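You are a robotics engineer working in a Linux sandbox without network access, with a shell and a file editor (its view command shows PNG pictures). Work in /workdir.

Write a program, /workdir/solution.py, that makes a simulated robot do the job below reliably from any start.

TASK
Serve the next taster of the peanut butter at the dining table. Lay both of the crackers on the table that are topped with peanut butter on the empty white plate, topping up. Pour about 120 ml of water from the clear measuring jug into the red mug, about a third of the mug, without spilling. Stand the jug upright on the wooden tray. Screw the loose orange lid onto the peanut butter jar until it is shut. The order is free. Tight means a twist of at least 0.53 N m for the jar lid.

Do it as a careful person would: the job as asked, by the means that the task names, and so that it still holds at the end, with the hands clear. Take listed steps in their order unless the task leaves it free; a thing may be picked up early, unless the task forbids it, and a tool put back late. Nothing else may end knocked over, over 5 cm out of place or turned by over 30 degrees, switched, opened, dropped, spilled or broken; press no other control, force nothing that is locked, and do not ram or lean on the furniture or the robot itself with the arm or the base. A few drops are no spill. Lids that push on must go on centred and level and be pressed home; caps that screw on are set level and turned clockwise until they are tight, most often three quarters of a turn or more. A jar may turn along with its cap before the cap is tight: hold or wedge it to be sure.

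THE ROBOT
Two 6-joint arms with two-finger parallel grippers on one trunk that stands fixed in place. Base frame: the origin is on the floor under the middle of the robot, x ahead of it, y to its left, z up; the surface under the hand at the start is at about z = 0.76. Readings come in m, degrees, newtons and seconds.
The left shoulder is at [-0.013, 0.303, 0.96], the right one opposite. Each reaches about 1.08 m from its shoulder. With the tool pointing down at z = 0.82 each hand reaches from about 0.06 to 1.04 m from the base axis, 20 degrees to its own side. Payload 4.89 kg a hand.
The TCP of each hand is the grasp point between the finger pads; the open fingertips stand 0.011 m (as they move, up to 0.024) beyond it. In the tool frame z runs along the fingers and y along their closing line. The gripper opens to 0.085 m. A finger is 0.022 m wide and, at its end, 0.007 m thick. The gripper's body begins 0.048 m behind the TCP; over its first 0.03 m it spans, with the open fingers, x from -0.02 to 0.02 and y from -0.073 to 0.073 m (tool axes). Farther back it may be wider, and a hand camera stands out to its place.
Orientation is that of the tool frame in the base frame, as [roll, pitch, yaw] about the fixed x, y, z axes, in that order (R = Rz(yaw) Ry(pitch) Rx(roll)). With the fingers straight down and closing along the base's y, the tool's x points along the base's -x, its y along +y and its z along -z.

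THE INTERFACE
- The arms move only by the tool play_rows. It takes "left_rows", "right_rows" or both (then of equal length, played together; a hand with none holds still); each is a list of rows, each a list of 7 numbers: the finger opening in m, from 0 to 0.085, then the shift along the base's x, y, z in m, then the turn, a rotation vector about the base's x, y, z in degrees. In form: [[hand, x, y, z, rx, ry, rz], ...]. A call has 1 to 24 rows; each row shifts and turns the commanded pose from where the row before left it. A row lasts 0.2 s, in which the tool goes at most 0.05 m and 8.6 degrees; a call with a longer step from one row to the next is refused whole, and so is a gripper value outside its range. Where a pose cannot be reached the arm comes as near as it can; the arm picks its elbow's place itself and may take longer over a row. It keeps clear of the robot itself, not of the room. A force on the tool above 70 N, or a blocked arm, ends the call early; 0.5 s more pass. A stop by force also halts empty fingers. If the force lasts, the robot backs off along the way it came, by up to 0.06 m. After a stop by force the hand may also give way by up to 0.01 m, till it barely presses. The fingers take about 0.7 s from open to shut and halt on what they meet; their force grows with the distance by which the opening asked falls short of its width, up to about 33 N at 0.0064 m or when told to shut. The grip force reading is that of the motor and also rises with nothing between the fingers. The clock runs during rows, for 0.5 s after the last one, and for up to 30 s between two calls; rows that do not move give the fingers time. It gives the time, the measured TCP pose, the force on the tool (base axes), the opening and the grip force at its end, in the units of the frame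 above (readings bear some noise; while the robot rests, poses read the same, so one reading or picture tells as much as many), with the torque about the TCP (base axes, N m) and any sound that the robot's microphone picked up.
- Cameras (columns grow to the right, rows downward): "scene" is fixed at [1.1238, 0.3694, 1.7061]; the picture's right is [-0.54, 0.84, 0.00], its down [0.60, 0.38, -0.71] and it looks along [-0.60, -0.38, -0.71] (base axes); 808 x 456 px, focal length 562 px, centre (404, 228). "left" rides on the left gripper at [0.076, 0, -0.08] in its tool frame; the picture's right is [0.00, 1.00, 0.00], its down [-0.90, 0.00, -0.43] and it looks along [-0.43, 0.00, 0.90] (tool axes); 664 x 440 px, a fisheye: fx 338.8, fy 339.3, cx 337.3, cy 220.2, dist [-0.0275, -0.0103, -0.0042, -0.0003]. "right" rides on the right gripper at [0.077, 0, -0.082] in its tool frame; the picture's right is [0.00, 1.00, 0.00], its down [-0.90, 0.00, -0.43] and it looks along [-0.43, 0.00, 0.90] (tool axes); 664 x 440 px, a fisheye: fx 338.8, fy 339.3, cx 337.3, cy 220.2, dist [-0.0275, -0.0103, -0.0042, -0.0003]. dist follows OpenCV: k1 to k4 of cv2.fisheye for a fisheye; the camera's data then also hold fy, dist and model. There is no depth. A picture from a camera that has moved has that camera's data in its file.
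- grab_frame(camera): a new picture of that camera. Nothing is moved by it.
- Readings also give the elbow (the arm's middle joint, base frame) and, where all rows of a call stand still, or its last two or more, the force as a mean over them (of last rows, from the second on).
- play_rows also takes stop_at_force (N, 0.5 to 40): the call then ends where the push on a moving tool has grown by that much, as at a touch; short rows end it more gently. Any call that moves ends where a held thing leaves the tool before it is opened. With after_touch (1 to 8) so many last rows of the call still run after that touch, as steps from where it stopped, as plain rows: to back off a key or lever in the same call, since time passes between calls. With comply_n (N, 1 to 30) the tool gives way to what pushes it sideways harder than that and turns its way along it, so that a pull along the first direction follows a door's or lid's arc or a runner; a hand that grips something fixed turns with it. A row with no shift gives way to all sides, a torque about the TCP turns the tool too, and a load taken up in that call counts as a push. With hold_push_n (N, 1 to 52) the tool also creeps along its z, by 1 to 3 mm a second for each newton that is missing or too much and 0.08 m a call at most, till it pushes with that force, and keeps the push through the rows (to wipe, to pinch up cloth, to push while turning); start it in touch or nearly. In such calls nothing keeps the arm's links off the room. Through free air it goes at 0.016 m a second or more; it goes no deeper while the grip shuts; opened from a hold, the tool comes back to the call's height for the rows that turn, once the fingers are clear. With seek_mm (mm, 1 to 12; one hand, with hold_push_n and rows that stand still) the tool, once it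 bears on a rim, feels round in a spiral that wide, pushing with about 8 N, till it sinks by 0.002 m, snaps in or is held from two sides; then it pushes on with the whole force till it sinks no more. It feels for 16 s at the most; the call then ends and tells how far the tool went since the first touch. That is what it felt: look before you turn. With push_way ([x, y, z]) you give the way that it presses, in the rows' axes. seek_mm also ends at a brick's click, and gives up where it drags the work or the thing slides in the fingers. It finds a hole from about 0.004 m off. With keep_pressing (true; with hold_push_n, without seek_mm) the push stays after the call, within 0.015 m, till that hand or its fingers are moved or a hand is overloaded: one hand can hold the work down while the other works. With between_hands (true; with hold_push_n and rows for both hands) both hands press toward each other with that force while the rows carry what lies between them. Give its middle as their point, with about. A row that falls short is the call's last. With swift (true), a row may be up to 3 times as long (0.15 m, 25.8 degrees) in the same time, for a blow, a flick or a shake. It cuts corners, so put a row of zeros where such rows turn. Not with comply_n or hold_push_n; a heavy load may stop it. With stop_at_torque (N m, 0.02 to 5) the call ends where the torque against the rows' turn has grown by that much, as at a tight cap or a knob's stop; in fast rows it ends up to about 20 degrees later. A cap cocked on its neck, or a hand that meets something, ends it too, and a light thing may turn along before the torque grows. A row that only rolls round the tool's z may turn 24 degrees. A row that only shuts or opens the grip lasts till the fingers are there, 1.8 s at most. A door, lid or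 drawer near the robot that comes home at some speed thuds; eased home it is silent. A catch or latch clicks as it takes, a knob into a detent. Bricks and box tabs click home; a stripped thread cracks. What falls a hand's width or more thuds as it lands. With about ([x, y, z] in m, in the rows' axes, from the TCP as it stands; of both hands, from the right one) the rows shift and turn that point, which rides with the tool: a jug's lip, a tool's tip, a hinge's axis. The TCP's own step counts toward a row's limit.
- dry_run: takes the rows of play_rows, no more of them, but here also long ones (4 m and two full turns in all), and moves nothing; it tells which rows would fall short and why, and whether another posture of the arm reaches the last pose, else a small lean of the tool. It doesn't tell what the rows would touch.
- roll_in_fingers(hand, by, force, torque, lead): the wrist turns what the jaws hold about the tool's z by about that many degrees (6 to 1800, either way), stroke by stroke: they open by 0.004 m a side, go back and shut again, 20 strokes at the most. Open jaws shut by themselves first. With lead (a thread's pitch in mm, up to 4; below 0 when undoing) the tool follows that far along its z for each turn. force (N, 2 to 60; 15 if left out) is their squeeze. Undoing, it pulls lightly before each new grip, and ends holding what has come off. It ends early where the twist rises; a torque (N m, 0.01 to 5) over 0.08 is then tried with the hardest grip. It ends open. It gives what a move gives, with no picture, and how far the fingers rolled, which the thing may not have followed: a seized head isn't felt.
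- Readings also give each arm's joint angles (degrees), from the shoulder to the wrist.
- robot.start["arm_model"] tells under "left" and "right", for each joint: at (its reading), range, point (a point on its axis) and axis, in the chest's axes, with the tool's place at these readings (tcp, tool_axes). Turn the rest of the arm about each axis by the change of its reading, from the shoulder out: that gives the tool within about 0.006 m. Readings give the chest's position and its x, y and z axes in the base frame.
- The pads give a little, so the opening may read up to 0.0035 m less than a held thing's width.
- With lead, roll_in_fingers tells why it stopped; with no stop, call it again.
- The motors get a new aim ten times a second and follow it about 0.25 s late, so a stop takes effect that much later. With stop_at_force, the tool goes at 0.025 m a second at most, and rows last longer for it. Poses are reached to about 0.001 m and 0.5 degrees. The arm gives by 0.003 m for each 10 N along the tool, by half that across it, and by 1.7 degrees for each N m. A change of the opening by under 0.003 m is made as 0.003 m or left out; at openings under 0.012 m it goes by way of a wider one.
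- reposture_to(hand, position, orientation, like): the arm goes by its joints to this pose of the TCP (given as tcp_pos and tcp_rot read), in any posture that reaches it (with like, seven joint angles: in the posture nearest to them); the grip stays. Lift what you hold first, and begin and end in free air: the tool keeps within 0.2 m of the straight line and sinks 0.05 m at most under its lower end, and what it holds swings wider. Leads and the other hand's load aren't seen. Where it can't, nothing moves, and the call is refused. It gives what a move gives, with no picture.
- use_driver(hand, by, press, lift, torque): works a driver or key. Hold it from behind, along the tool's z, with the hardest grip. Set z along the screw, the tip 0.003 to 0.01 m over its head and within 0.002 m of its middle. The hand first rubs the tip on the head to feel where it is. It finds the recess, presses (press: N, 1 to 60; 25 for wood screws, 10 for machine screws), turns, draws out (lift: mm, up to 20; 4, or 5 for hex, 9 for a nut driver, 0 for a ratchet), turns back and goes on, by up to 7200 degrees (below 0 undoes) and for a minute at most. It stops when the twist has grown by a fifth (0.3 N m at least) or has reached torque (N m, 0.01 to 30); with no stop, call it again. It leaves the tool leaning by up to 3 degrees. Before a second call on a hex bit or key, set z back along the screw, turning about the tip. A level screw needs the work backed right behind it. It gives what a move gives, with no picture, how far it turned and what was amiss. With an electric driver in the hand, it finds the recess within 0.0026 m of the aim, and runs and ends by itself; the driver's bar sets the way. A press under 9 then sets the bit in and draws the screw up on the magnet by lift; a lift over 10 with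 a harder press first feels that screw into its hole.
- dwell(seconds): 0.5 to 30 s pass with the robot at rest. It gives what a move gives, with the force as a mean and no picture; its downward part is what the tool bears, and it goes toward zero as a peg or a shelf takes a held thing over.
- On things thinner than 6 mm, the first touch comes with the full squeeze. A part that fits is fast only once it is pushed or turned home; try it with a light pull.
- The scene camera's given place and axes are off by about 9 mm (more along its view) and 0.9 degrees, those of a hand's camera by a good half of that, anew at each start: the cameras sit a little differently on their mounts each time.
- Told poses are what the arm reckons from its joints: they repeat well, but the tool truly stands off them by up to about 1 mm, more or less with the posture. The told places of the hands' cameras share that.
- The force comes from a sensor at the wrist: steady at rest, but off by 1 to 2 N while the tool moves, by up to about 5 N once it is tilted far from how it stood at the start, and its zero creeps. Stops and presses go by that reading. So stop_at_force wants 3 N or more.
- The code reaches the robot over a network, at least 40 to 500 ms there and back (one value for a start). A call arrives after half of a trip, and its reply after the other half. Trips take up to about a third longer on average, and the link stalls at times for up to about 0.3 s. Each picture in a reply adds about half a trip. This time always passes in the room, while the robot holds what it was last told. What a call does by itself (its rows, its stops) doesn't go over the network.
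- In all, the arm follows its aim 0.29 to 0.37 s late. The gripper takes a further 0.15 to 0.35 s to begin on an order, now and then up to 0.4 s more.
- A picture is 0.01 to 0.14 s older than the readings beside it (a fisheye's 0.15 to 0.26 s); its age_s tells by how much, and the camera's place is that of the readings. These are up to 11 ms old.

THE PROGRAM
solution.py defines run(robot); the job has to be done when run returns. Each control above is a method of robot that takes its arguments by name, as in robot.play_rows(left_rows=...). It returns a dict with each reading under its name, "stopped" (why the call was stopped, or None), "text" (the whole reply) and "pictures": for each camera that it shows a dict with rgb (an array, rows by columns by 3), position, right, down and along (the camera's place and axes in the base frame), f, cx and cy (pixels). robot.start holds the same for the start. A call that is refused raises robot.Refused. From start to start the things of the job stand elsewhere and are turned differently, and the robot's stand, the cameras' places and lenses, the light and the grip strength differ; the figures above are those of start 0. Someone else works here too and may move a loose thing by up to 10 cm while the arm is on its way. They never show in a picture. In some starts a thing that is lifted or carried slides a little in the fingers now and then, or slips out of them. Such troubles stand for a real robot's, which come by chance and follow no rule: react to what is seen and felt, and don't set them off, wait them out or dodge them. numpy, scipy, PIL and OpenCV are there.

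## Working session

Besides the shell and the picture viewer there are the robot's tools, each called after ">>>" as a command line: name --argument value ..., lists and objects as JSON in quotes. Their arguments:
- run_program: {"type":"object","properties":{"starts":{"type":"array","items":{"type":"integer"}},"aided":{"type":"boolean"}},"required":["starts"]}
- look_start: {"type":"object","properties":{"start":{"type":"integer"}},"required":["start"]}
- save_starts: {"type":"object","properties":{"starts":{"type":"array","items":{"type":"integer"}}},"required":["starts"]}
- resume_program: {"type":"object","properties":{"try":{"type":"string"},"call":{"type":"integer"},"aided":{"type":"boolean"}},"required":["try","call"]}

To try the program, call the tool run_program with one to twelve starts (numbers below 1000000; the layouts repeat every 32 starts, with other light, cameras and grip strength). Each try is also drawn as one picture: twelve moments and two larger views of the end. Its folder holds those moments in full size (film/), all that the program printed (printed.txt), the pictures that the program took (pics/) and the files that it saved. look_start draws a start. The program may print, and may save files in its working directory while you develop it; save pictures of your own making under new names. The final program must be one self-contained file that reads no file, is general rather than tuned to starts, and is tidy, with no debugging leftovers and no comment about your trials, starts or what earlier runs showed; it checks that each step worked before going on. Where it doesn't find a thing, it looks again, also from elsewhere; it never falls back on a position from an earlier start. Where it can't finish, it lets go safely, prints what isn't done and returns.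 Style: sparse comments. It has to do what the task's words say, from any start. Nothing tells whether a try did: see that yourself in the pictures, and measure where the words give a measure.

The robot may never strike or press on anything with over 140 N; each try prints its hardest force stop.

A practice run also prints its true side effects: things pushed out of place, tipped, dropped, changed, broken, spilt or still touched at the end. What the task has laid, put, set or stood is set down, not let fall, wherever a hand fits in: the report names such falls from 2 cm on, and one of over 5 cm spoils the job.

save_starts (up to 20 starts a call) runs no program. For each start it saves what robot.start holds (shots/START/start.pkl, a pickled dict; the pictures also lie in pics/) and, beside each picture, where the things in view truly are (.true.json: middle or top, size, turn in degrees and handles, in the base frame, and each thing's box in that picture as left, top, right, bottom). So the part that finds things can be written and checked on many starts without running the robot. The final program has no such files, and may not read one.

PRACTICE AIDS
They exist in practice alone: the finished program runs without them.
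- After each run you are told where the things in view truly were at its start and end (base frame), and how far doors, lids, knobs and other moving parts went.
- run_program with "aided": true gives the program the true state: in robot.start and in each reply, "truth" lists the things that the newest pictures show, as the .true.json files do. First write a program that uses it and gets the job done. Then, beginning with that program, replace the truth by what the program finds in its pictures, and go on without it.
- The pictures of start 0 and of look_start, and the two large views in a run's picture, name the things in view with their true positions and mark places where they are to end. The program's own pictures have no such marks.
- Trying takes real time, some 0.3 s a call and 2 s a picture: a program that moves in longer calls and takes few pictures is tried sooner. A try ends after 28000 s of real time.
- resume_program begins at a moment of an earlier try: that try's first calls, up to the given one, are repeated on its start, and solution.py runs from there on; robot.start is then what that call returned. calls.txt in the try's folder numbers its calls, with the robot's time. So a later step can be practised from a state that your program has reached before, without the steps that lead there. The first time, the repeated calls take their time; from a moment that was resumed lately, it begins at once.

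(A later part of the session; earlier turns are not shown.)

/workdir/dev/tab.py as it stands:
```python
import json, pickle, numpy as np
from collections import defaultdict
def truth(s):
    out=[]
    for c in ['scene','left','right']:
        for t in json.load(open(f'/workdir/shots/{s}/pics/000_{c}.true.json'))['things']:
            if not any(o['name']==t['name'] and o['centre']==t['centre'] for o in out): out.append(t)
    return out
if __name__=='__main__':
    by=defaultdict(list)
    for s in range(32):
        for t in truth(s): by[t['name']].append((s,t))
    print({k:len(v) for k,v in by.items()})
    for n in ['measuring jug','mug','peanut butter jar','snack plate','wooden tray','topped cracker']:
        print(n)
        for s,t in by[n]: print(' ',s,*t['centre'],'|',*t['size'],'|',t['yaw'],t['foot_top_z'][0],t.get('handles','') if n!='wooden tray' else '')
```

```bash
cd /workdir && cat src/30_find.py
```

```text
# ---------------------------------------------------------------- things

def around(place, reach):
    return place[0] - reach, place[0] + reach, place[1] - reach, place[1] + reach


class Thing:
    """Something on the table; its position is the middle of its foot.

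    Each kind has a radius and a top, the zone in which it is sought, a rating of places that is
    believed from `sure` on, and an outline. Those that are carried also have grasps, the openings
    with which they are taken and held, their span between the fingers, the way back to a hover,
    a lift at which they travel, and a slack by which they may come to hang lower. Those that are
    watched in the hand have an outline when held and the play of a slide: along the tool's x and z,
    then about its axes.
    """
    period = 0          # the turn after which it looks the same, 0 if round
    cell = 0.002
    opening, nip, squeeze, touch, weight = OPEN, 0.0, 0.0, 4.5, 0.0
    pace, lift, slack = 0.6, 0.03, 0.01

    def __init__(self, position, rating=0.0):
        self.position, self.yaw, self.rating = position, 0.0, rating
        self.ground = Pose(np.zeros(3), np.eye(3))      # the rise and tilt of what it rests on

    @property
    def pose(self):
        return Pose(self.position + self.ground.position, self.ground.rotation @ turn(self.yaw * UP))

    @property
    def on_cloth(self):
        return self.ground.position[2] < 0.002

    @property
    def posts(self):
        return [(*self.position[:2], self.radius, self.pose.position[2] + self.top)]

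    @property
    def hull(self):
        return circle(self.radius - 0.004, 0.004)[:-1:6]

    def balls(self, grasp):
        """Its hull in the frame of the tool that holds it."""
        return [(*point, 0.004) for point in (self.hull - grasp.position) @ grasp.rotation]

    @staticmethod
    def hanging(grasp):
        """The grasp once it is lifted."""
        return grasp

    @staticmethod
    def landing(grasp):
        """The grasp by which it is set down."""
        return grasp

    def enter(self, hand, tool):
        """Brings the open fingers round it."""
        hand.approach(tool)

    def leave(self, hand, tool):
        hand.release(self.opening)
        hand.move(hand.pose.backed(self.hover), pace=0.4, still=0)

    @classmethod
    def find(cls, views, box, count=1, away_from=(), doubt=1.0):
        """The most likely things of this kind whose middles lie in the box."""
        pad = cls.radius + 0.035
        overlay = Overlay(views, np.add(box, [-pad, pad, -pad, pad]), cls.cell)
        rating, x, y = cls.rate(overlay), overlay.grid.x, overlay.grid.y
        rating[(x < box[0]) | (x > box[1]) | (y < box[2]) | (y > box[3])] = 0
        for place in away_from:
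            rating[np.hypot(x - place[0], y - place[1]) < cls.radius] = 0
        return [cls(place, value).fit(views) for value, place in overlay.peaks(rating, count, cls.radius)
                if value > doubt * cls.sure]

    def again(self, views):
        """Finds it at its old place by the outline alone, since glare can wash out its colours."""
        seen = type(self)(self.position).fit(views)
        seen.rating = self.outline.match(views, *seen.pose) - 0.2
        return [seen] if seen.rating > self.sure and apart(seen.position, self.position) < 0.01 else []

    def stand(self, pose):
        """Takes it to stand under this pose, where it has yet to be seen."""
        self.__init__(at_height(pose.position, 0))
        self.yaw = azimuth_of(pose.rotation[:, 0])

    def stands_in(self, views, reach, height=0.0):
        """Whether the views show it upright within so much of its place."""
        def match(x):
            return self.outline.match(views, *standing(x, x[2], height))

        starts = [np.r_[self.position[:2] + reach * np.array([a, b]), self.yaw]
                  for a in np.linspace(-1, 1, 9) for b in np.linspace(-1, 1, 9)]
        x = climb(match, max(starts, key=match), np.array([0.002, 0.002, 2.0]))
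        return match(x) > self.sure and apart(x, self.position) < reach

    def fit(self, views):
        x = np.r_[self.position[:2], 0]
        if self.period:
            yaws = np.arange(0, self.period, 2.0)
            x[2] = yaws[self.outline.match(views, self.position, turn(yaws[:, None] * UP)).argmax()]
        x = climb(lambda x: self.outline.match(views, *standing(x, x[2])), x, np.array([0.002, 0.002, 2.0]))
        self.position, self.yaw = at_height(x, 0), x[2] if self.period else 0.0
        return self


class Cracker(Thing):
    name, radius, top, period, cell = "cracker", 0.038, 0.016, 90, 0.0015
    zone, sure = (0.35, 0.9, -0.68, 0.0), 0.22
    squeeze, span, touch = 0.0508, 0.053, 3
    hover, lift, slack = 0.1, 0.008, 0.006
    edge = rectangle(0.053, 0.053, 0.003)
    outline = Outline(edge)

    @classmethod
    def rate(cls, overlay):
        square = np.max([overlay.edges(cls.edge, yaw) for yaw in range(0, 90, 6)], 0)
        topping = overlay.share(tan, 0.01, 0.015) - overlay.share(tan, 0.004, 0.036, 0.026)
        return square * ramp(topping, 0, 0.6)

    @staticmethod
    def grasps():
        """The lowest corners of the shut fingertips just reach the table."""
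        for yaw in range(0, 360, 90):
            for lean in (0, -10, 10, -20, 20):
                R = downward(yaw, lean)
                tip = R @ [0, 0, 0.0206]
                yield Pose(-tip + 0.011 * abs(R[2, 0]) * UP + 0.006 * np.sign(R[2, 0].round(3)) * heading(yaw), R)

    @property
    def tilt(self):
        return np.linalg.norm(turn_vector(self.ground.rotation))

    @property
    def opening(self):
        """On the plate's slope the fingers have to stay close to it."""
        return 0.06 if self.tilt > 6 else 0.072

    def study(self, views):
        """Finds how it lies, level or leaning on something; returns whether it was made out."""
        def pose(x):
            lean = turn(np.stack([x[3], x[4], 0 * x[3]], -1))
            return self.position + x[:3].T, lean @ turn(np.multiply.outer(x[5], UP))

        def match(x):
            return self.outline.match(views, *pose(x))

        bounds = [(-0.02, 0.02), (-0.02, 0.02), (0, 0.025), (-33, 33), (-33, 33), (-10, 100)]
        x = climb(match, summit(match, bounds, 40, 120), np.array([0.001] * 3 + [2] * 3))
        self.position, self.yaw, self.rating = at_height(self.position + x[:3], 0), x[5], match(x)
        self.ground = Pose(x[2] * UP, turn([x[3], x[4], 0]))
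        return self.rating > self.sure

    def enter(self, hand, tool):
        """The open fingertips feel for the ground; as they shut they reach farther."""
        normal, reach = self.pose.rotation[:, 2], 0.27 * (self.opening - self.span)
        hand.approach(Pose(tool.position + 0.008 * normal, tool.rotation))
        hand.feel(0.011 + reach, 3, -normal)
        rise = (hand.pose.position - tool.position) @ normal + reach
        hand.move(Pose(tool.position + rise * normal, tool.rotation))

    def leave(self, hand, tool):
        hand.release(0.064)
        hand.move(hand.pose.backed(self.hover), pace=0.4, still=0)


class Lid(Thing):
    name, radius, top = "lid", 0.0365, 0.018
    zone, sure = (0.3, 0.92, -0.55, 0.1), 0.4
    span, hover = 0.072, 0.1
    nip = 0.0692        # a hard grip would press it down and push away what it lies on
    outline = Outline(circle(0.035, 0.018), circle(0.035, 0.003))
    held = Outline(circle(0.0353, 0.018, 100), circle(-0.0368, 0.017, 230), circle(0.0361, 0.0016, 100))
    play = (0.012, 0.012, 0.1, 6, 0.1)

    @staticmethod
    def rate(overlay):
        return overlay.edges(circle(0.0355, 0.018)) * ramp(overlay.share(tan, 0.018, 0.036, 0.031), 0.1, 0.45)

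    def fit(self, views):
        super().fit(views)
        face = np.vstack([circle(r, self.top) for r in (0.022, 0.027)]) + self.position
        tints = np.vstack([tint[seen] for tint, seen in (view.sample(face, view.tint) for view in views)])
        self.top_up = np.median(tints @ [1, 0, 3]) > 0.13     # orange, or else bright with glare
        return self

    @staticmethod
    def grasps():
        return (Pose(0.0195 * UP, downward(yaw)) for yaw in range(0, 360, 30))


class Jar(Thing):
    name, radius, top = "jar", 0.0365, 0.1
    zone, sure = (0.3, 0.98, -0.65, 0.05), 0.35
    span, hover, slack, weight = 0.0705, 0.1, 0.025, 3.5
    outline = Outline(circle(0.0325, 0.094), circle(0.0315, 0.081), circle(0.0355, 0.071))
    blank = Outline(circle(0.036, 0.095), circle(0.0265, 0.09))
    level = 0.061       # the height at which it is taken

    @staticmethod
    def rate(overlay):
        rings = (overlay.edges(circle(0.0317, 0.095)) + overlay.edges(circle(0.0348, 0.073))) / 2
        return rings * ramp(overlay.share(tan, 0.08, 0.022) - overlay.share(tan, 0.08, 0.07, 0.05), 0.1, 0.5)

    def fit(self, views):
        """Its neck is a band of many edges, so it is also centred by the blank on either side."""
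        def match(x):
            return self.outline.match(views, *standing(x)) - 0.6 * self.blank.match(views, *standing(x))

        self.position = at_height(climb(match, self.position[:2], np.array([0.002, 0.002])), 0)
        return self

    def grasps(self):
        return (Pose(self.level * UP, downward(yaw, lean)) for yaw in range(0, 360, 30) for lean in (0, -15, 15))


class ShutJar(Jar):
    level = 0.078
    outline = Outline(circle(0.036, 0.099))
    fit = Thing.fit

    @staticmethod
    def rate(overlay):
        return overlay.edges(circle(0.036, 0.099)) * ramp(overlay.share(tan, 0.099, 0.035, 0.028), 0.15, 0.4)


class Plate(Thing):
    name, radius, top = "plate", 0.1, 0.02
    zone, sure = (0.45, 0.87, -0.3, 0.2), 0.17
    floor = 0.006
    outline = Outline(circle(0.0995, 0.018))

    @staticmethod
    def rate(overlay):
        return overlay.edges(circle(0.0995, 0.018)) * ramp(overlay.share(tan, 0.015, 0.08), 0.4, 0.2)


class Tray(Thing):
    name, radius, top, period, cell = "tray", 0.2, 0.062, 180, 0.004
    zone, sure = (0.2, 0.62, 0.15, 0.62), 0.25
    floor = 0.0085
    edge = rectangle(0.335, 0.24, 0.045)
    outline = Outline(*(polygon([(-0.16, y), (0.16, y)], 0.042, closed=False) for y in (-0.124, -0.115, 0.115, 0.124)),
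                      *(polygon([(x, -0.1), (x, 0.1)], 0.057, closed=False) for x in (-0.169, -0.16, 0.16, 0.169)))

    @property
    def posts(self):
        discs = [(x, 0, 0.135) for x in (-0.045, 0.045)] + [(x, y, 0.058) for x in (-0.13, 0.13) for y in (-0.085, 0.085)]
        return [(*(self.position + self.pose.rotation @ [x, y, 0])[:2], radius, TABLE + self.top) for x, y, radius in discs]

    @classmethod
    def rate(cls, overlay):
        sides = np.max([overlay.edges(cls.edge, yaw) for yaw in range(0, 180, 3)], 0)
        return sides * ramp(overlay.share(tan, 0.01, 0.1), 0.05, 0.3)


class Cruet(Thing):
    """The cruet stand marks the row of tall things at the table's end."""
    name, radius = "cruet stand", 0.082
    zone, sure = (0.45, 0.95, -0.85, -0.45), 0.2
    outline = Outline(circle(0.08, 0.01))
    row = [(0, 0, 0.082, 0.14), (0, 0, 0.045, 0.235), (-0.04, -0.11, 0.06, 0.27), (-0.24, -0.05, 0.115, 0.17),
           (-0.24, -0.02, 0.06, 0.235), (-0.255, -0.16, 0.14, 0.415), (0.215, -0.06, 0.145, 0.37),
           (0.056, 0.964, 0.075, 0.1)]

    @property
    def posts(self):
        return np.add(self.row, [*self.position[:2], 0, TABLE]).tolist()

    @staticmethod
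    def rate(overlay):
        dark = overlay.share(black, 0.01, 0.078, 0.06) - overlay.share(black, 0.01, 0.11, 0.09)
        return overlay.edges(circle(0.08, 0.01)) * ramp(dark, 0, 0.2)


class Vessel(Thing):
    """Its bore widens by `taper` from `base` at the table; the water shows as a step in `contrast`."""

    @classmethod
    def bore(cls, height):
        return cls.base + cls.taper * height

    def water(self, views):
        """The millilitres in it, from the water line on its wall."""
        levels, ways = np.arange(0.012, self.top - 0.015, 0.00025), heading(np.arange(0, 360, 3.0))
        line = self.position + levels[:, None, None] * UP + self.bore(levels)[:, None, None] * ways
        total = count = 0
        for view in views:
            at_mouth = line + (view.position - line) * (TABLE + self.top - line[..., 2:]) / (view.position - line)[..., 2:]
            (outer, seen), (inner, _) = (view.sample(line + side * 0.001 * ways, view.tint) for side in (1, -1))
            seen &= np.linalg.norm((at_mouth - self.position)[..., :2], axis=-1) < self.bore(self.top) - 0.002
            total, count = total + (seen * np.tanh((outer - inner) @ self.contrast)).sum(1), count + seen.sum(1)
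        step = ndimage.gaussian_filter1d(total / np.maximum(count, 25 * len(views) ** 0.6), 2)
        if step.max() < self.clear:
            return None
        level = levels[step.argmax()]
        return 1e6 * np.pi * (self.bore((level + self.floor) / 2) - 0.0003) ** 2 * (level - self.floor)


class Mug(Vessel):
    name, radius, top = "red mug", 0.075, 0.095
    zone, sure = (0.18, 0.65, -0.2, 0.35), 0.25
    base, taper, floor, contrast, clear = 0.032, 0.045, 0.006, np.array([0, 6, 6]), 0.2
    outline = Outline(circle(0.0375, 0.0935))

    @staticmethod
    def rate(overlay):
        colour = ramp(overlay.share(red, 0.07, 0.06, 0.036), 0.01, 0.05) * ramp(overlay.share(tan, 0.08, 0.022), 0.5, 0.3)
        return overlay.edges(circle(0.0375, 0.0935)) * colour


class Jug(Vessel):
    """Its x axis points to the spout."""
    name, radius, top, period = "jug", 0.06, 0.145, 360
    zone, sure = (0.2, 0.62, -0.5, 0.1), 0.28
    opening, span, hover, pace, slack = 0.032, 0.01, 0.06, 0.4, 0.022
    base, taper, floor, contrast, clear = 0.0479, 0.068, 0.0035, np.array([4, 4, 0]), 0.15
    lip = np.array([0.0715, 0, 0.145])
    hull = np.vstack([circle(0.048, 0.004)[:-1:6], circle(0.056, 0.141)[:-1:6], [lip],
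                      [(-0.099, y, z) for y in (-0.008, 0.008) for z in (0.03, 0.08)]])
    rim = circle(0.0585 + 0.012 * np.exp(-(np.arange(-180, 181, 5)[:, None] / 17) ** 2), 0.146)
    outline = Outline(rim, *(polygon([(-0.064, y), (-0.087, y)], 0.135, closed=False) for y in (-0.0112, 0.0112)))
    bow = np.vstack([np.linspace((-0.064, 0, 0.1364), (-0.08, 0, 0.1364), 10),
                     (-0.082, 0, 0.1229) + 0.0135 * heading(180, np.linspace(90, 15, 8))])
    held = Outline(rim, bow - (0, 0.0112, 0), bow + (0, 0.0112, 0))
    play = (0.01, 0.014, 6, 16, 14)

    @classmethod
    def rate(cls, overlay):
        water = np.max([overlay.edges(circle(cls.bore(h), h)) for h in np.arange(0.028, 0.11, 0.007)], 0)
        return np.sqrt(np.maximum(water, 0) * np.maximum(overlay.edges(circle(0.0585, 0.146)), 0))

    @property
    def posts(self):
        return super().posts + [(*(self.position - 0.088 * heading(self.yaw))[:2], 0.018, TABLE + 0.138)]

    @staticmethod
    def grasps():
        """From either side, with one finger through the handle."""
        return (Pose(np.array([-0.0965, 0, 0.106]), frame(heading(side, -20), UP)).backed(-0.001) for side in (-90, 90))

    @staticmethod
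    def pinches():
        """From above, with one finger inside the wall and the other behind the handle."""
        return (Pose(np.array([-0.079, 0, 0.116]), frame(heading(0, -86.5), heading(yaw))) for yaw in (90, -90))

    @staticmethod
    def hanging(grasp):
        """Its weight tips it forward a little."""
        return Pose(grasp.position, turn([0, -2.5, 0]) @ grasp.rotation)

    @staticmethod
    def landing(grasp):
        """After a slide it lands a little askew, rather than with the wrist down at the table."""
        along = grasp.rotation[:, 2]
        askew = max(16 + np.degrees(np.arcsin(along[2])), 0)
        return Pose(np.zeros(3), turn(askew * unit(np.cross(UP, along)))) @ grasp

    def enter(self, hand, tool):
        """The fingers half shut on the way in, so that their knuckles pass the wall."""
        hand.approach(tool.backed(0.013))
        hand.grip(0.018)
        hand.approach(tool.backed(-0.006))

    def leave(self, hand, tool):
        """If it hung low, the finger has to come down from under the handle's bow first."""
        hand.release(0.02)
        hand.approach(Pose(at_height(hand.pose.position, tool.height - 0.002), hand.pose.rotation))
        hand.approach(hand.pose.backed(self.hover))

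    @classmethod
    def keeps(cls, tilt):
        """The millilitres that stay in at a tilt."""
        x, z, t = np.arange(-0.06, 0.06, 5e-4)[:, None], np.arange(cls.floor, cls.top, 5e-4), np.radians(tilt)
        slices = 0.5 * np.sqrt(np.maximum(cls.bore(z) ** 2 - x ** 2, 0))
        head = 0.0055   # the water stands this high over the lip when the flow dies down
        return slices[(z - cls.lip[2]) * np.cos(t) - (x - cls.lip[0]) * np.sin(t) < head].sum()

    @classmethod
    def tilt_for(cls, millilitres):
        tilts = np.arange(88.0, 5, -1)
        return np.interp(millilitres, [cls.keeps(tilt) for tilt in tilts], tilts)
```

```bash
cd /workdir && cat dev/fake3.py; cat dev/ed.py
```

```text
# kinematic stand-in with truth-based finders: fake3.py N... [-v] [-m]
import sys,os,pickle,glob,time,traceback; os.chdir('/workdir'); sys.path.insert(0,'dev')
from tab import truth
for f in sorted(glob.glob('src/*.py')): exec(compile(open(f).read(),f,'exec'))
np.set_printoptions(precision=3,suppress=True,linewidth=170)
class Obj:
    def __init__(s,kind,c,yaw): s.kind=kind; s.pose=standing(c,yaw); s.by=None
class Fake:
    class Refused(Exception): pass
    def __init__(s,n):
        s.start=pickle.load(open(f'shots/{n}/start.pkl','rb')); s.st=dict(s.start); s.t=0; s.calls=0; s.pics=0
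        s.arm={h:Chain(s.start['arm_model'][h],np.array([0,0,.96])) for h in('left','right')}; s.q={h:s.arm[h].rest.copy() for h in s.arm}
        s.w={h:OPEN for h in s.arm}; s.O=[]; s.screwed=0; s.mug=0; s.hold={}; s.note=[]; s.arms=(9,); s.tilt=0; s.low=(9,); s.faults=0
        T=truth(n); rng=s.rng=np.random.default_rng(n+int(os.environ.get('SEED',0)))
        g=lambda nm:[t for t in T if t['name']==nm and not(nm=='mug' and t['centre'][0]>.6)]
        for K,nm in((Cracker,'topped cracker'),(Jar,'peanut butter jar'),(Plate,'snack plate'),(Mug,'mug'),(Jug,'measuring jug'),(Tray,'wooden tray')):
            for t in g(nm): s.O.append(Obj(K,np.array(t['centre'])-{Mug:.019,Jug:.015}.get(K,0)*heading(t['yaw']),t['yaw']+180*(K is Jug)))
        s.O.append(Obj(Lid,np.array(g('snack plate')[0]['centre'])+[-.021,-.176,0],0)); s.O[-1].pose=s.O[-1].pose
        s.O.append(Obj(Cruet,np.array(g('mini pumpkin')[0]['centre'])+[.239,.019,0],0)); s.up=False
        if '-m' in sys.argv:
            for _ in range(200):
                o=s.O[rng.integers(len(s.O)-1)]; p=o.pose.position+rng.uniform(.05,.1)*heading(rng.uniform(0,360)); rad=lambda k:{Tray:.15,Mug:.05}.get(k,k.radius)
                if p[0]>.2+rad(o.kind) and p[1]>s.O[-1].pose.position[1]+.13 and all(apart(p,a.pose.position)>rad(a.kind)+rad(o.kind)+.01 for a in s.O if a is not o): o.pose=Pose(p,o.pose.rotation); print('moved',o.kind.name,p); break
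        s.jar0=[o for o in s.O if o.kind is Jar][0].pose
    def floor(s,o):
        for a in s.O:
            if a.kind in(Plate,Tray) and apart(a.pose.position,o.pose.position)<.08: return a.kind.floor
            if o.kind is Lid and a.kind is Jar and apart(a.pose.position,o.pose.position)<.01: return .084
        return 0
    def play_rows(s,**k):
        s.calls+=1; why=None; slip=None
        h='left' if 'left_rows' in k else 'right'; moving=any(any(r[1:]) for r in k[h+'_rows'])
        if '-s' in sys.argv and moving and s.faults<4:
            held=[o for o in s.O if o.by==h and o.kind is not Jug and o.pose.height>s.floor(o)+.004]; where=[f.name for f in traceback.extract_stack()[4:-2]][-5:-1]
            if held and s.rng.random()<.06:
                o=held[0]; s.faults+=1; print('> slip',o.kind.name,h,*where); o.by=None; s.hold[h]=None; s.w[h]=k[h+'_rows'][0][0]
                for _ in range(99):
                    p=o.pose.position+(s.rng.normal(0,.04,3) if o.kind is Lid else 0)
                    if o.kind is not Lid or all(apart(p,a.pose.position)>a.kind.radius+.04 for a in s.O if a is not o): break
                o.pose=standing(p,azimuth_of(o.pose.rotation[:,0])); s.st[h+'_grip_width']=s.w[h]
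                if o.kind is Lid: s.up=s.rng.random()<.5
                return dict(s.st,stopped='the held thing left the tool')
            if s.rng.random()<.008:
                s.faults+=1; print('> block',h,*where); return dict(s.st,stopped='blocked')
        for h in s.arm:
            if h+'_rows' not in k: continue
            p,R=s.arm[h].forward(s.q[h])[:2]; assert 1<=len(k[h+'_rows'])<=24
            for r in k[h+'_rows']:
                assert np.linalg.norm(r[1:4])<=.05 and np.linalg.norm(r[4:])<=8.6 and 0<=r[0]<=.085,r
                p=p+r[1:4]; R=turn(r[4:])@R; q=s.arm[h].inverse((p,R),s.q[h]); s.t+=max(.2,np.linalg.norm(r[1:4])/.025 if 'stop_at_force' in k else 0)
                assert q is not None and s.arm[h].margin(q)>0,(h,p,q,s.q[h]); s.q[h]=q; tool=Pose(p,R)
                near=[o for o in s.O if hasattr(o.kind,'span') and np.linalg.norm((o.pose@Pose(np.array({Jug:[-.088,0,.11],Jar:[0,0,.06]}.get(o.kind,[0,0,.01])),np.eye(3))).position-p)<(.045 if o.kind is Jar else .025)]
                span=lambda o:.048 if o.kind is Jug and R[2,2]<-.9 else o.kind.span
                near.sort(key=lambda o:o.kind is not Lid)
                if s.screwed>250 and h=='right': near=[o for o in near if o.kind is not Lid]
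                if s.w[h] in(.072,.053,.048,.0705,.01) and s.hold.get(h): near=[s.hold[h]]
                if near and r[0]<span(near[0]) and (s.hold.get(h) or (not moving and r[0]<s.w[h])):
                    o=near[0]
                    if s.hold.get(h) is not o:
                        if o.kind is Lid and o.by: o.pose=o.pose@Pose(.018*UP,turn([180,0,0])); s.up=True
                        o.by=h; o.g=tool.inverse@o.pose; s.hold[h]=o
                        if o.kind is Jug: s.note.append(('A' if span(o)>.02 else 'E'+'-+'[int(o.g.rotation[2,1]>0)])+h[0]+str(round(azimuth_of(R[:,2]))))
                        if o.kind is Jug and span(o)<.02: o.g=Jug.hanging(o.g.inverse).inverse
                    s.w[h]=span(o)
                else:
                    if s.hold.get(h) and s.hold[h].kind is Jug: s.note.append('>'+str(round(azimuth_of(R[:,2]))))
                    s.w[h]=r[0]; s.hold[h]=None
                    for o in s.O:
                        if o.by==h: o.by=None
                held=[o for o in s.O if o.by==h]
                for o in held:
                    o.pose=tool@o.g
                    if o.kind is Lid and s.floor(o)>.05 and h=='left' and o.pose.height<.09:
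                        s.screwed-=r[6]
                        if 'stop_at_torque' in k and s.screwed>260: why='torque grew by the amount asked'
                    if 'stop_at_force' in k and o.pose.height<=s.floor(o) and r[3]<0: why='force changed by as much as was asked'
                if not held and 'stop_at_force' in k and tool.height<.0155 and r[3]<0: why='force changed by as much as was asked'
                posts=STAND+[P for o in s.O if not o.by and (apart(o.pose.position,p)>.115 or o.kind is Cruet) and o.kind not in(Tray,) for P in o.kind(o.pose.position).posts]
                gap=clearance(s.arm[h].balls(q,s.w[h]),posts)
                B=s.arm[h].balls(q,s.w[h]); gap=min(gap,(B[:,2]-B[:,3])[B[:,3]>.05].min()-TABLE,clearance(B[B[:,3]>.05],[P for o in s.O if not o.by for P in o.kind(o.pose.position).posts if o.kind is not Tray]))
                if gap<s.low[0]: s.low=(float(round(gap,3)),h,p.round(2),[f.name for f in traceback.extract_stack()[4:-2]][-4:])
                oh='left' if h=='right' else 'right'; g2=separation(s.arm[h].balls(q,s.w[h]),np.vstack([s.arm[oh].balls(s.q[oh],s.w[oh]),s.arm[oh].upper_balls(s.q[oh])]))
                if g2<s.arms[0] and not {"hand_over","screw","seat_lid","let_go"}&{f.name for f in traceback.extract_stack()}: s.arms=(float(round(g2,3)),h,[f.name for f in traceback.extract_stack()[4:-2]][-5:-1])
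                for o in held:
                    if o.kind is Jug and (tl:=np.degrees(np.arccos(min(1,o.pose.rotation[2,2]))))>s.tilt:
                        s.tilt=tl; s.az=round(azimuth_of(o.pose.rotation[:,2])); s.mug=max(0,(tl-Jug.tilt_for(410))*22)
                if why: break
            s.st[h+'_tcp_pos']=list(p.round(4)); s.st[h+'_tcp_rot']=list(Rotation.from_matrix(R).as_euler('xyz',degrees=True)); s.st[h+'_joint angles']=list(np.insert(q,2,0)); s.t+=.9; s.st['clock']=s.t
            s.st[h+'_force']=[0,0,-3.5*bool(s.hold.get(h))]; s.st[h+'_grip_width']=s.w[h]; s.st[h+'_moment']=[0,0,max(0,s.screwed-259)*.2*(s.w['left']<.08)]
            if '-v' in sys.argv: print(h,p.round(3),q.round(0),[f.name for f in traceback.extract_stack()[4:-2]][-4:])
        return dict(s.st,stopped=why)
    def dwell(s,seconds): s.t+=seconds; s.calls+=1; s.st['clock']=s.t; return {**s.st,'left_mean force':[0,0,0],'right_mean force':[0,0,0]}
def _find(cls,views,box,count=1,away_from=(),doubt=1):
    out=[]
    for o in F.O:
        p=o.pose.position
        if issubclass(cls,o.kind) and box[0]<=p[0]<=box[1] and box[2]<=p[1]<=box[3] and all(apart(p,a)>.03 for a in away_from):
            t=cls(at_height(p,0),.6); t.yaw=azimuth_of(o.pose.rotation[:,0])%cls.period if cls.period else 0
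            if cls is Lid: t.top_up=F.up
            out.append(t)
    return out[:count]
def _look(h,steady=False): F.pics+=1; h.wait(); return None
Thing.find=classmethod(_find); Thing.fit=lambda s,v:s; Hand.look=_look; calibrate=lambda v,b:np.zeros(6); Table.check_hold=lambda s,h,*o,**k:None; Thing.stands_in=lambda s,v,r,h=0:any(isinstance(s,o.kind) and apart(o.pose.position,s.position)<r for o in F.O)
def _hold(s,h,*o,**k):
    o=F.hold.get(h.side)
    if '-j' in sys.argv and o and o.kind is Jug:
        names={f.name for f in traceback.extract_stack()}
        if F.rng.random()<(.7 if 'stand_jug' in names else .05):
            R=turn(F.rng.uniform(-1,1,3)*[4,4,2]+[0,F.rng.choice([-8,-8,5])*np.sign(o.g.rotation[0,2]),0]); o.g=Pose(np.zeros(3),R)@o.g; F.note.append('slide')
        h.grasp=o.g.inverse
Table.check_hold=_hold
Thing.again=lambda s,v:[]; Outline.match=lambda *a:.6; Cracker.study=lambda s,v:True
def _water(s,v):
    s.level=s.step=0
    if isinstance(s,Jug): return 410
    return F.mug or None
Vessel.water=_water
_p=print
def print(*a,**k):
    if '-v' in sys.argv or str(a[0]).startswith(('Trouble','Not','moved','>')): _p(*a,**k)
_wp=Water.watch_pose
def wp(s):
    r=_wp(s); d=r.position+.076*r.rotation[:,0]-s.mug.position; F.note.append(f'w{azimuth_of(d):.0f}'); return r
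Water.watch_pose=wp
for n in [int(a) for a in sys.argv[1:] if a[0]!='-']:
    F=Fake(n); t0=time.time()
    try: run(F)
    except Exception: print('> EXC',traceback.format_exc().splitlines()[-1],[f.name for f in traceback.extract_tb(sys.exc_info()[2])][-4:])
    jar=[o for o in F.O if o.kind is Jar][0].pose
    print('>',n,'time',round(F.t),'calls',F.calls,'pics',F.pics,'cpu',round(time.time()-t0),'jar',round(apart(jar[0],F.jar0[0]),3),round(np.linalg.norm(turn_vector(jar[1]@F.jar0[1].T))),*F.note,'pour',getattr(F,'az',0),round(F.mug),'gap',F.low[0],F.low[3][0],'arms',*F.arms)
import os; os.chdir('/workdir')
def sub(p,old,new):
    s=open(p).read(); assert s.count(old)==1,(p,old,s.count(old)); open(p,'w').write(s.replace(old,new))
def between(p,a,b,new):
    s=open(p).read(); assert s.count(a)==1,(a,s.count(a)); i=s.index(a); j=s.index(b,i); open(p,'w').write(s[:i]+new+s[j:])
C,V,M,F,T,J='src/10_core.py','src/20_view.py','src/25_match.py','src/30_find.py','src/40_table.py','src/50_job.py'
```

```bash
cd /workdir && cat src/20_view.py src/25_match.py
```

```text
# ---------------------------------------------------------------- cameras

class View:
    """A picture from a hand's fisheye, with the correction of its mount."""

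    def __init__(self, picture, mount):
        self.rgb = picture["rgb"]
        self.focal = np.array([picture["f"], picture["fy"]])
        self.centre = np.array([picture["cx"], picture["cy"]])
        self.dist = picture["dist"]
        axes = np.column_stack([picture[key] for key in ("right", "down", "along")])
        self.told = np.array(picture["position"], float), Rotation.from_matrix(axes).as_matrix()
        self.remount(mount)

    def remount(self, mount):
        self.position = self.told[0] + self.told[1] @ mount[:3]
        self.rotation = self.told[1] @ turn(mount[3:])

    @cached_property
    def log(self):
        return np.log(cv2.GaussianBlur(self.rgb.astype(np.float32), (0, 0), 0.6) + 6)

    @cached_property
    def tint(self):
        """Log brightness, red over green and green over blue, all against the white cloth."""
        sample = self.log[self.valid > 0][::7]
        grey = sample.mean(1)
        log = self.log - np.median(sample[grey >= np.percentile(grey, 70)], 0)
        return np.dstack([log.mean(2), log[..., 0] - log[..., 1], log[..., 1] - log[..., 2]])

    @cached_property
    def edges(self):
        """The structure tensor, in units of the picture's grain."""
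        du, dv = (cv2.Sobel(self.log, -1, *order) for order in ((1, 0), (0, 1)))
        tensor = cv2.GaussianBlur(np.dstack([(du * du).mean(2), (du * dv).mean(2), (dv * dv).mean(2)]), (0, 0), 0.8)
        return tensor / (2.25 * np.median((tensor[..., 0] + tensor[..., 2])[self.valid > 0]))

    @cached_property
    def soft(self):
        """This view with its edges evened out and blurred, so that a near miss still matches."""
        view = copy(self)
        view.edges = cv2.GaussianBlur(self.edges / (self.edges[..., :1] + self.edges[..., 2:] + 1), (0, 0), 2.5)
        return view

    @cached_property
    def valid(self):
        """The pixels that show neither the fingers nor the black corners."""
        v, u = np.indices(self.rgb.shape[:2])
        valid = (np.hypot(u - self.centre[0], v - self.centre[1]) < 335).astype(np.uint8)
        finger = np.array([[85, 255], [150, 255], [250, 335], [320, 440], [0, 440], [0, 385], [85, 385]])
        for side in (-1, 1):
            cv2.fillPoly(valid, [(finger * [side, 1] + [self.centre[0], 0]).astype(np.int32)], 0)
        return valid

    def bend(self, t):
        return t * np.polyval([*self.dist[::-1], 1], t * t)

    def project(self, points):
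        local = (points - self.position) @ self.rotation
        off = np.hypot(local[..., 0], local[..., 1]) + 1e-9
        angle = np.minimum(np.arctan2(off, local[..., 2]), 1.35)
        return local[..., :2] * (self.bend(angle) / off)[..., None] * self.focal + self.centre

    def sample(self, points, image=None):
        """The log colours (or the image's values) at points, and which of them are in sight."""
        uv = self.project(points).astype(np.float32)
        grid = uv if uv.ndim == 3 else uv.reshape(-1, uv.shape[-2], 2)
        values = cv2.remap(self.log if image is None else image, grid, None, cv2.INTER_LINEAR,
                           borderMode=cv2.BORDER_REPLICATE)
        seen = cv2.remap(self.valid, grid, None, cv2.INTER_NEAREST) > 0
        return values.reshape(uv.shape[:-1] + values.shape[2:]), seen.reshape(uv.shape[:-1])


class Grid:
    """A level raster over a box (x0, x1, y0, y1); rows run along x."""

    def __init__(self, box, cell):
        self.corner, self.cell = np.array([box[0], box[2]]), cell
        self.x, self.y = np.meshgrid(np.arange(box[0], box[1], cell), np.arange(box[2], box[3], cell),
                                     indexing="ij")

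    def points(self, height):
        return np.stack([self.x, self.y, np.full_like(self.x, TABLE + height)], -1)

    def place(self, index):
        return self.corner + np.asarray(index) * self.cell


def cloth_matches(views, grid, reach):
    """Camera rays toward the same bits of the cloth's print, for each pair of views."""
    half, maps, matches = 16, [], []
    for view in views:
        colour, seen = view.sample(grid.points(0))
        grey = colour.mean(2)
        pale = (grey > np.percentile(grey[seen], 80) - 0.6) & (np.ptp(colour, axis=2) < 0.45)
        usable = (cv2.blur(pale.astype(np.float32), (61, 61)) > 0.55) & ndimage.binary_erosion(seen, iterations=half + 6)
        maps.append((cv2.GaussianBlur(grey, (0, 0), 1) - cv2.GaussianBlur(grey, (0, 0), 6), usable))

    def apex(a, b, c):
        return 0.5 * (a - c) / (a - 2 * b + c - 1e-9)

    def ray(view, index):
        return (at_height(grid.place(index), 0) - view.position) @ view.rotation

    wide = half + reach
    for i, (first, first_usable) in enumerate(maps):
        for j, (second, second_usable) in enumerate(maps[:i]):
            mask = np.zeros(first.shape, np.uint8)
            mask[wide:-wide, wide:-wide] = (first_usable & second_usable)[wide:-wide, wide:-wide]
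            corners = cv2.goodFeaturesToTrack(np.clip(first, -0.15, 0.15), 120, 0.01, 14, mask=mask, blockSize=13)
            for c, r in [] if corners is None else corners.reshape(-1, 2).astype(int):
                score = cv2.matchTemplate(second[r - wide:r + wide + 1, c - wide:c + wide + 1],
                                          first[r - half:r + half + 1, c - half:c + half + 1], cv2.TM_CCOEFF_NORMED)
                y, x = np.unravel_index(score.argmax(), score.shape)
                if score[y, x] > 0.85 and min(x, y) > 0 and max(x, y) < 2 * reach:
                    there = (r + y - reach + apex(*score[y - 1:y + 2, x]), c + x - reach + apex(*score[y, x - 1:x + 2]))
                    matches.append((i, j, ray(views[i], (r, c)), ray(views[j], there)))
    return matches


def calibrate(views, box):
    """The mount correction (shift, turn) with which all views agree about the cloth."""
    grid, scale = Grid(box, 0.001), np.array([1e-3] * 3 + [1] * 3)
    places, axes = (np.array([view.told[k] for view in views]) for k in (0, 1))
    mount = np.zeros(6)

    def hits(x, which, rays):
        eye = places[which] + axes[which] @ (x[:3] * 1e-3)
        way = np.einsum("nij,nj->ni", axes[which], rays @ turn(x[3:]).T)
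        return eye[:, :2] + way[:, :2] * (TABLE - eye[:, 2:]) / way[:, 2:]

    for reach, widths in ((26, (8, 4, 2, 1, 0.5)), (4, (0.5, 0.4, 0.4))):
        matches = cloth_matches(views, grid, reach)
        if len(matches) < 20:
            raise Trouble("too little of the cloth was seen to check the camera")
        i, j, first, second = (np.array(part) for part in zip(*matches))

        def misses(x):
            return 1e3 * (hits(x, i, first) - hits(x, j, second))

        x = mount / scale
        for width in widths:
            weight = 1 / np.hypot(width, np.linalg.norm(misses(x), axis=1, keepdims=True))
            x = least_squares(lambda x: np.r_[(misses(x) * weight).ravel(), x / [8, 8, 8, 1, 1, 1]], x).x
        mount = x * scale
        for view in views:
            view.remount(mount)
    return mount


# ---------------------------------------------------------------- matching

def quadratic(tensor, a, b):
    return (tensor[..., 0] * a[..., 0] * b[..., 0] + tensor[..., 2] * a[..., 1] * b[..., 1]
            + tensor[..., 1] * (a[..., 0] * b[..., 1] + a[..., 1] * b[..., 0]))


def circle(radius, height, span=360):
    return radius * heading(np.arange(-span / 2, span / 2 + 1, 5)) + height * UP


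def polygon(corners, height, closed=True):
    corners = np.array(corners + corners[:closed], float)
    steps = np.linspace(0, len(corners) - 1, 12 * (len(corners) - 1) + 1)
    return np.column_stack([np.interp(steps, range(len(corners)), c) for c in corners.T] + [0 * steps + height])


def rectangle(length, width, height):
    return polygon([(a * length / 2, b * width / 2) for a, b in ((1, 1), (-1, 1), (-1, -1), (1, -1))], height)


class Outline:
    """The edges of a thing in its own frame, given as level paths."""

    def __init__(self, *paths):
        self.points = np.vstack([(path[1:] + path[:-1]) / 2 for path in paths])
        tangents = np.vstack([np.diff(path, axis=0) for path in paths])
        self.tangents = tangents / np.linalg.norm(tangents, axis=1, keepdims=True)

    def match(self, views, position, rotation):
        """How well edges run along the outline, up to 1; poses may come stacked."""
        turned = np.swapaxes(rotation, -1, -2)
        points = self.points @ turned + np.asarray(position)[..., None, :]
        total, count = 0.0, 0.0
        for view in views:
            tensor, seen = view.sample(points, view.edges)
            way = view.project(points + 1e-3 * self.tangents @ turned) - view.project(points)
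            energy = tensor[..., 0] + tensor[..., 2]
            across = energy - 2 * quadratic(tensor, way, way) / ((way * way).sum(-1) + 1e-9)
            total, count = total + (seen * across / (energy + 1)).sum(-1), count + seen.sum(-1)
        return total / np.maximum(count, 0.6 * len(self.points))


def climb(score, start, steps):
    """The nearby maximum of score."""
    simplex = np.vstack([np.zeros(len(steps)), np.eye(len(steps))])
    best = minimize(lambda x: -score(start + x * steps), simplex[0], method="Nelder-Mead",
                    options=dict(initial_simplex=simplex, xatol=0.03, fatol=1e-3))
    return start + best.x * steps


def summit(score, bounds, crowd=25, rounds=50):
    """The maximum within bounds of a score that takes many arguments at once, as columns."""
    return differential_evolution(lambda x: -score(x), bounds, popsize=crowd, maxiter=rounds, tol=0, polish=False,
                                  seed=0, vectorized=True, updating="deferred").x


def ramp(value, low, high):
    return np.clip((value - low) / (high - low), 0, 1)


def tan(tint):
    return ramp(tint[..., 2], 0.2, 0.4) * ramp(tint[..., 1], 0.1, 0.2) * ramp(tint[..., 1], 0.9, 0.7)


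def red(tint):
    return ramp(tint[..., 1] - tint[..., 2], 0.3, 0.6)


def black(tint):
    return ramp(tint[..., 0], -1.0, -1.4) * ramp(tint[..., 1], 0.25, 0.15)


class Overlay:
    """Several views laid over each other on a level grid, at any height."""

    def __init__(self, views, box, cell=0.002):
        self.views, self.grid, self.fields = views, Grid(box, cell), {}

    def mean(self, height, layer, measure):
        points, total, count = self.grid.points(height), 0.0, 0.25
        for view in self.views:
            values, seen = view.sample(points, getattr(view, layer))
            offset = view.position - points
            seen &= offset[..., 2] > 0.7 * np.hypot(offset[..., 0], offset[..., 1])
            total, count = total + seen * measure(values, view), count + seen
        return total / count

    def field(self, height):
        """The direction of the edges as a doubled angle."""
        def direction(tensor, view):
            a, b = np.gradient(view.project(self.grid.points(height)).astype(np.float32), axis=(0, 1))
            xx, xy, yy = quadratic(tensor, a, a), quadratic(tensor, a, b), quadratic(tensor, b, b)
            return (xx - yy + 2j * xy) / (xx + yy + (a * a + b * b).sum(-1) / 2 + 1e-9)

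        if height not in self.fields:
            self.fields[height] = self.mean(height, "edges", direction)
        return self.fields[height]

    def spread(self, image, kernel):
        return cv2.filter2D(image.astype(np.float32), -1, kernel.astype(np.float32), borderType=cv2.BORDER_CONSTANT)

    def edges(self, path, yaw=0.0):
        """For each place, how well edges follow this path laid around it."""
        outline = Outline(path @ turn(yaw * UP).T)
        cells = np.rint(outline.points[:, :2] / self.grid.cell).astype(int)
        reach = np.abs(cells).max()
        kernel = np.zeros((2 * reach + 1,) * 2, complex)
        np.add.at(kernel, tuple((cells + reach).T), -(outline.tangents @ [1, 1j, 0]) ** 2 / len(cells))
        field = self.field(path[0, 2])
        return self.spread(field.real, kernel.real) + self.spread(field.imag, kernel.imag)

    def share(self, colour, height, outer, inner=0.0):
        """For each place, how much of the disc or ring around it has this colour."""
        reach = int(outer / self.grid.cell)
        radius = np.hypot(*np.indices((2 * reach + 1,) * 2) - reach) * self.grid.cell
        kernel = (inner <= radius) & (radius <= outer)
        return self.spread(self.mean(height, "tint", lambda tint, _: colour(tint)), kernel / kernel.sum())

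    def peaks(self, score, count, gap):
        score, found = score.copy(), []
        for _ in range(count):
            index = np.unravel_index(score.argmax(), score.shape)
            place = at_height(self.grid.place(index), 0)
            found.append((float(score[index]), place))
            score[np.hypot(self.grid.x - place[0], self.grid.y - place[1]) < gap] = -9
        return found
```

```bash
cd /workdir && python3 dev/fake3.py 0 -j -v > /tmp/v0.txt 2>&1; grep -n -E "tip|Trouble|EXC|^>" /tmp/v0.txt | tail -22 | cut -c1-190; python3 dev/fake3.py 15 -j -v > /tmp/v15.txt 2>&1; grep -n -E "tip|Trouble|EXC|^>" /tmp/v15.txt | tail -12 | cut -c1-190
```

```text
37:right [0.505 0.066 0.946] [ 19.  35. 123. 217.  41. 147.] ['pour', 'meter', 'tip', 'sweep']
38:right [0.441 0.089 0.978] [ 29.  32. 129. 233.  58. 129.] ['pour', 'meter', 'tip', 'sweep']
39:right [0.413 0.096 0.988] [ 33.  32. 131. 238.  64. 124.] ['pour', 'meter', 'tip', 'sweep']
40:right [0.403 0.099 1.   ] [ 31.  31. 131. 237.  56. 117.] ['pour', 'meter', 'tip', 'sweep']
41:right [0.401 0.099 1.001] [ 31.  31. 131. 237.  56. 116.] ['pour', 'meter', 'tip', 'sweep']
42:right [0.4   0.099 1.003] [ 31.  30. 131. 237.  57. 116.] ['pour', 'meter', 'tip', 'sweep']
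43:right [0.399 0.1   1.004] [ 32.  30. 131. 238.  57. 116.] ['pour', 'meter', 'tip', 'sweep']
44:right [0.398 0.1   1.005] [ 32.  30. 131. 238.  57. 115.] ['pour', 'meter', 'tip', 'sweep']
45:right [0.426 0.093 0.98 ] [ 24.  42. 124. 252.  40. 131.] ['pour', 'tip', 'sweep']
46:> EXC AssertionError: ('right', array([0.517, 0.068, 0.924]), array([ 15.839,  53.432, 111.218, 249.207,  29.408, 175.989]), array([ 15.904,  53.096, 111.45 , 249.067,  29.52 , 174.996]))
47:> 0 time 156 calls 76 pics 29 cpu 6 jar 0.0 0 E-r148 w135 slide slide pour 165 54 gap 0.006 pour arms 0.103 right ['pour', 'meter', 'tip']
38:right [0.589 0.082 0.988] [ 21.  39. 111. 224.  52. 120.] ['pour', 'meter', 'tip', 'sweep']
39:right [0.578 0.085 1.   ] [ 22.  38. 113. 226.  54. 117.] ['pour', 'meter', 'tip', 'sweep']
40:right [0.579 0.085 0.999] [ 18.  44. 108. 234.  41. 120.] ['pour', 'meter', 'tip', 'sweep']
41:right [0.577 0.085 1.001] [ 18.  44. 108. 234.  41. 119.] ['pour', 'meter', 'tip', 'sweep']
42:right [0.576 0.086 1.003] [ 19.  43. 108. 234.  42. 119.] ['pour', 'meter', 'tip', 'sweep']
43:right [0.575 0.086 1.004] [ 19.  43. 108. 234.  42. 118.] ['pour', 'meter', 'tip', 'sweep']
44:right [0.574 0.086 1.005] [ 19.  43. 109. 234.  42. 118.] ['pour', 'meter', 'tip', 'sweep']
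45:right [0.573 0.086 1.006] [ 19.  43. 109. 234.  42. 118.] ['pour', 'meter', 'tip', 'sweep']
46:right [0.572 0.086 1.007] [ 19.  43. 109. 235.  42. 117.] ['pour', 'meter', 'tip', 'sweep']
47:right [0.602 0.078 0.98 ] [ 15.  53.  98. 245.  33. 139.] ['pour', 'tip', 'sweep']
48:> EXC AssertionError: ('right', array([0.687, 0.056, 0.936]), array([ 11.252,  61.357,  85.429, 236.687,  29.786, 176.448]), array([ 11.403,  60.653,  86.067, 236.98 ,  29.936, 173.868]))
49:> 15 time 154 calls 80 pics 31 cpu 6 jar 0.0 0 E-r-176 w165 slide slide pour 155 82 gap 0.001 pour arms 0.101 right ['pour', 'meter', 'tip']
```

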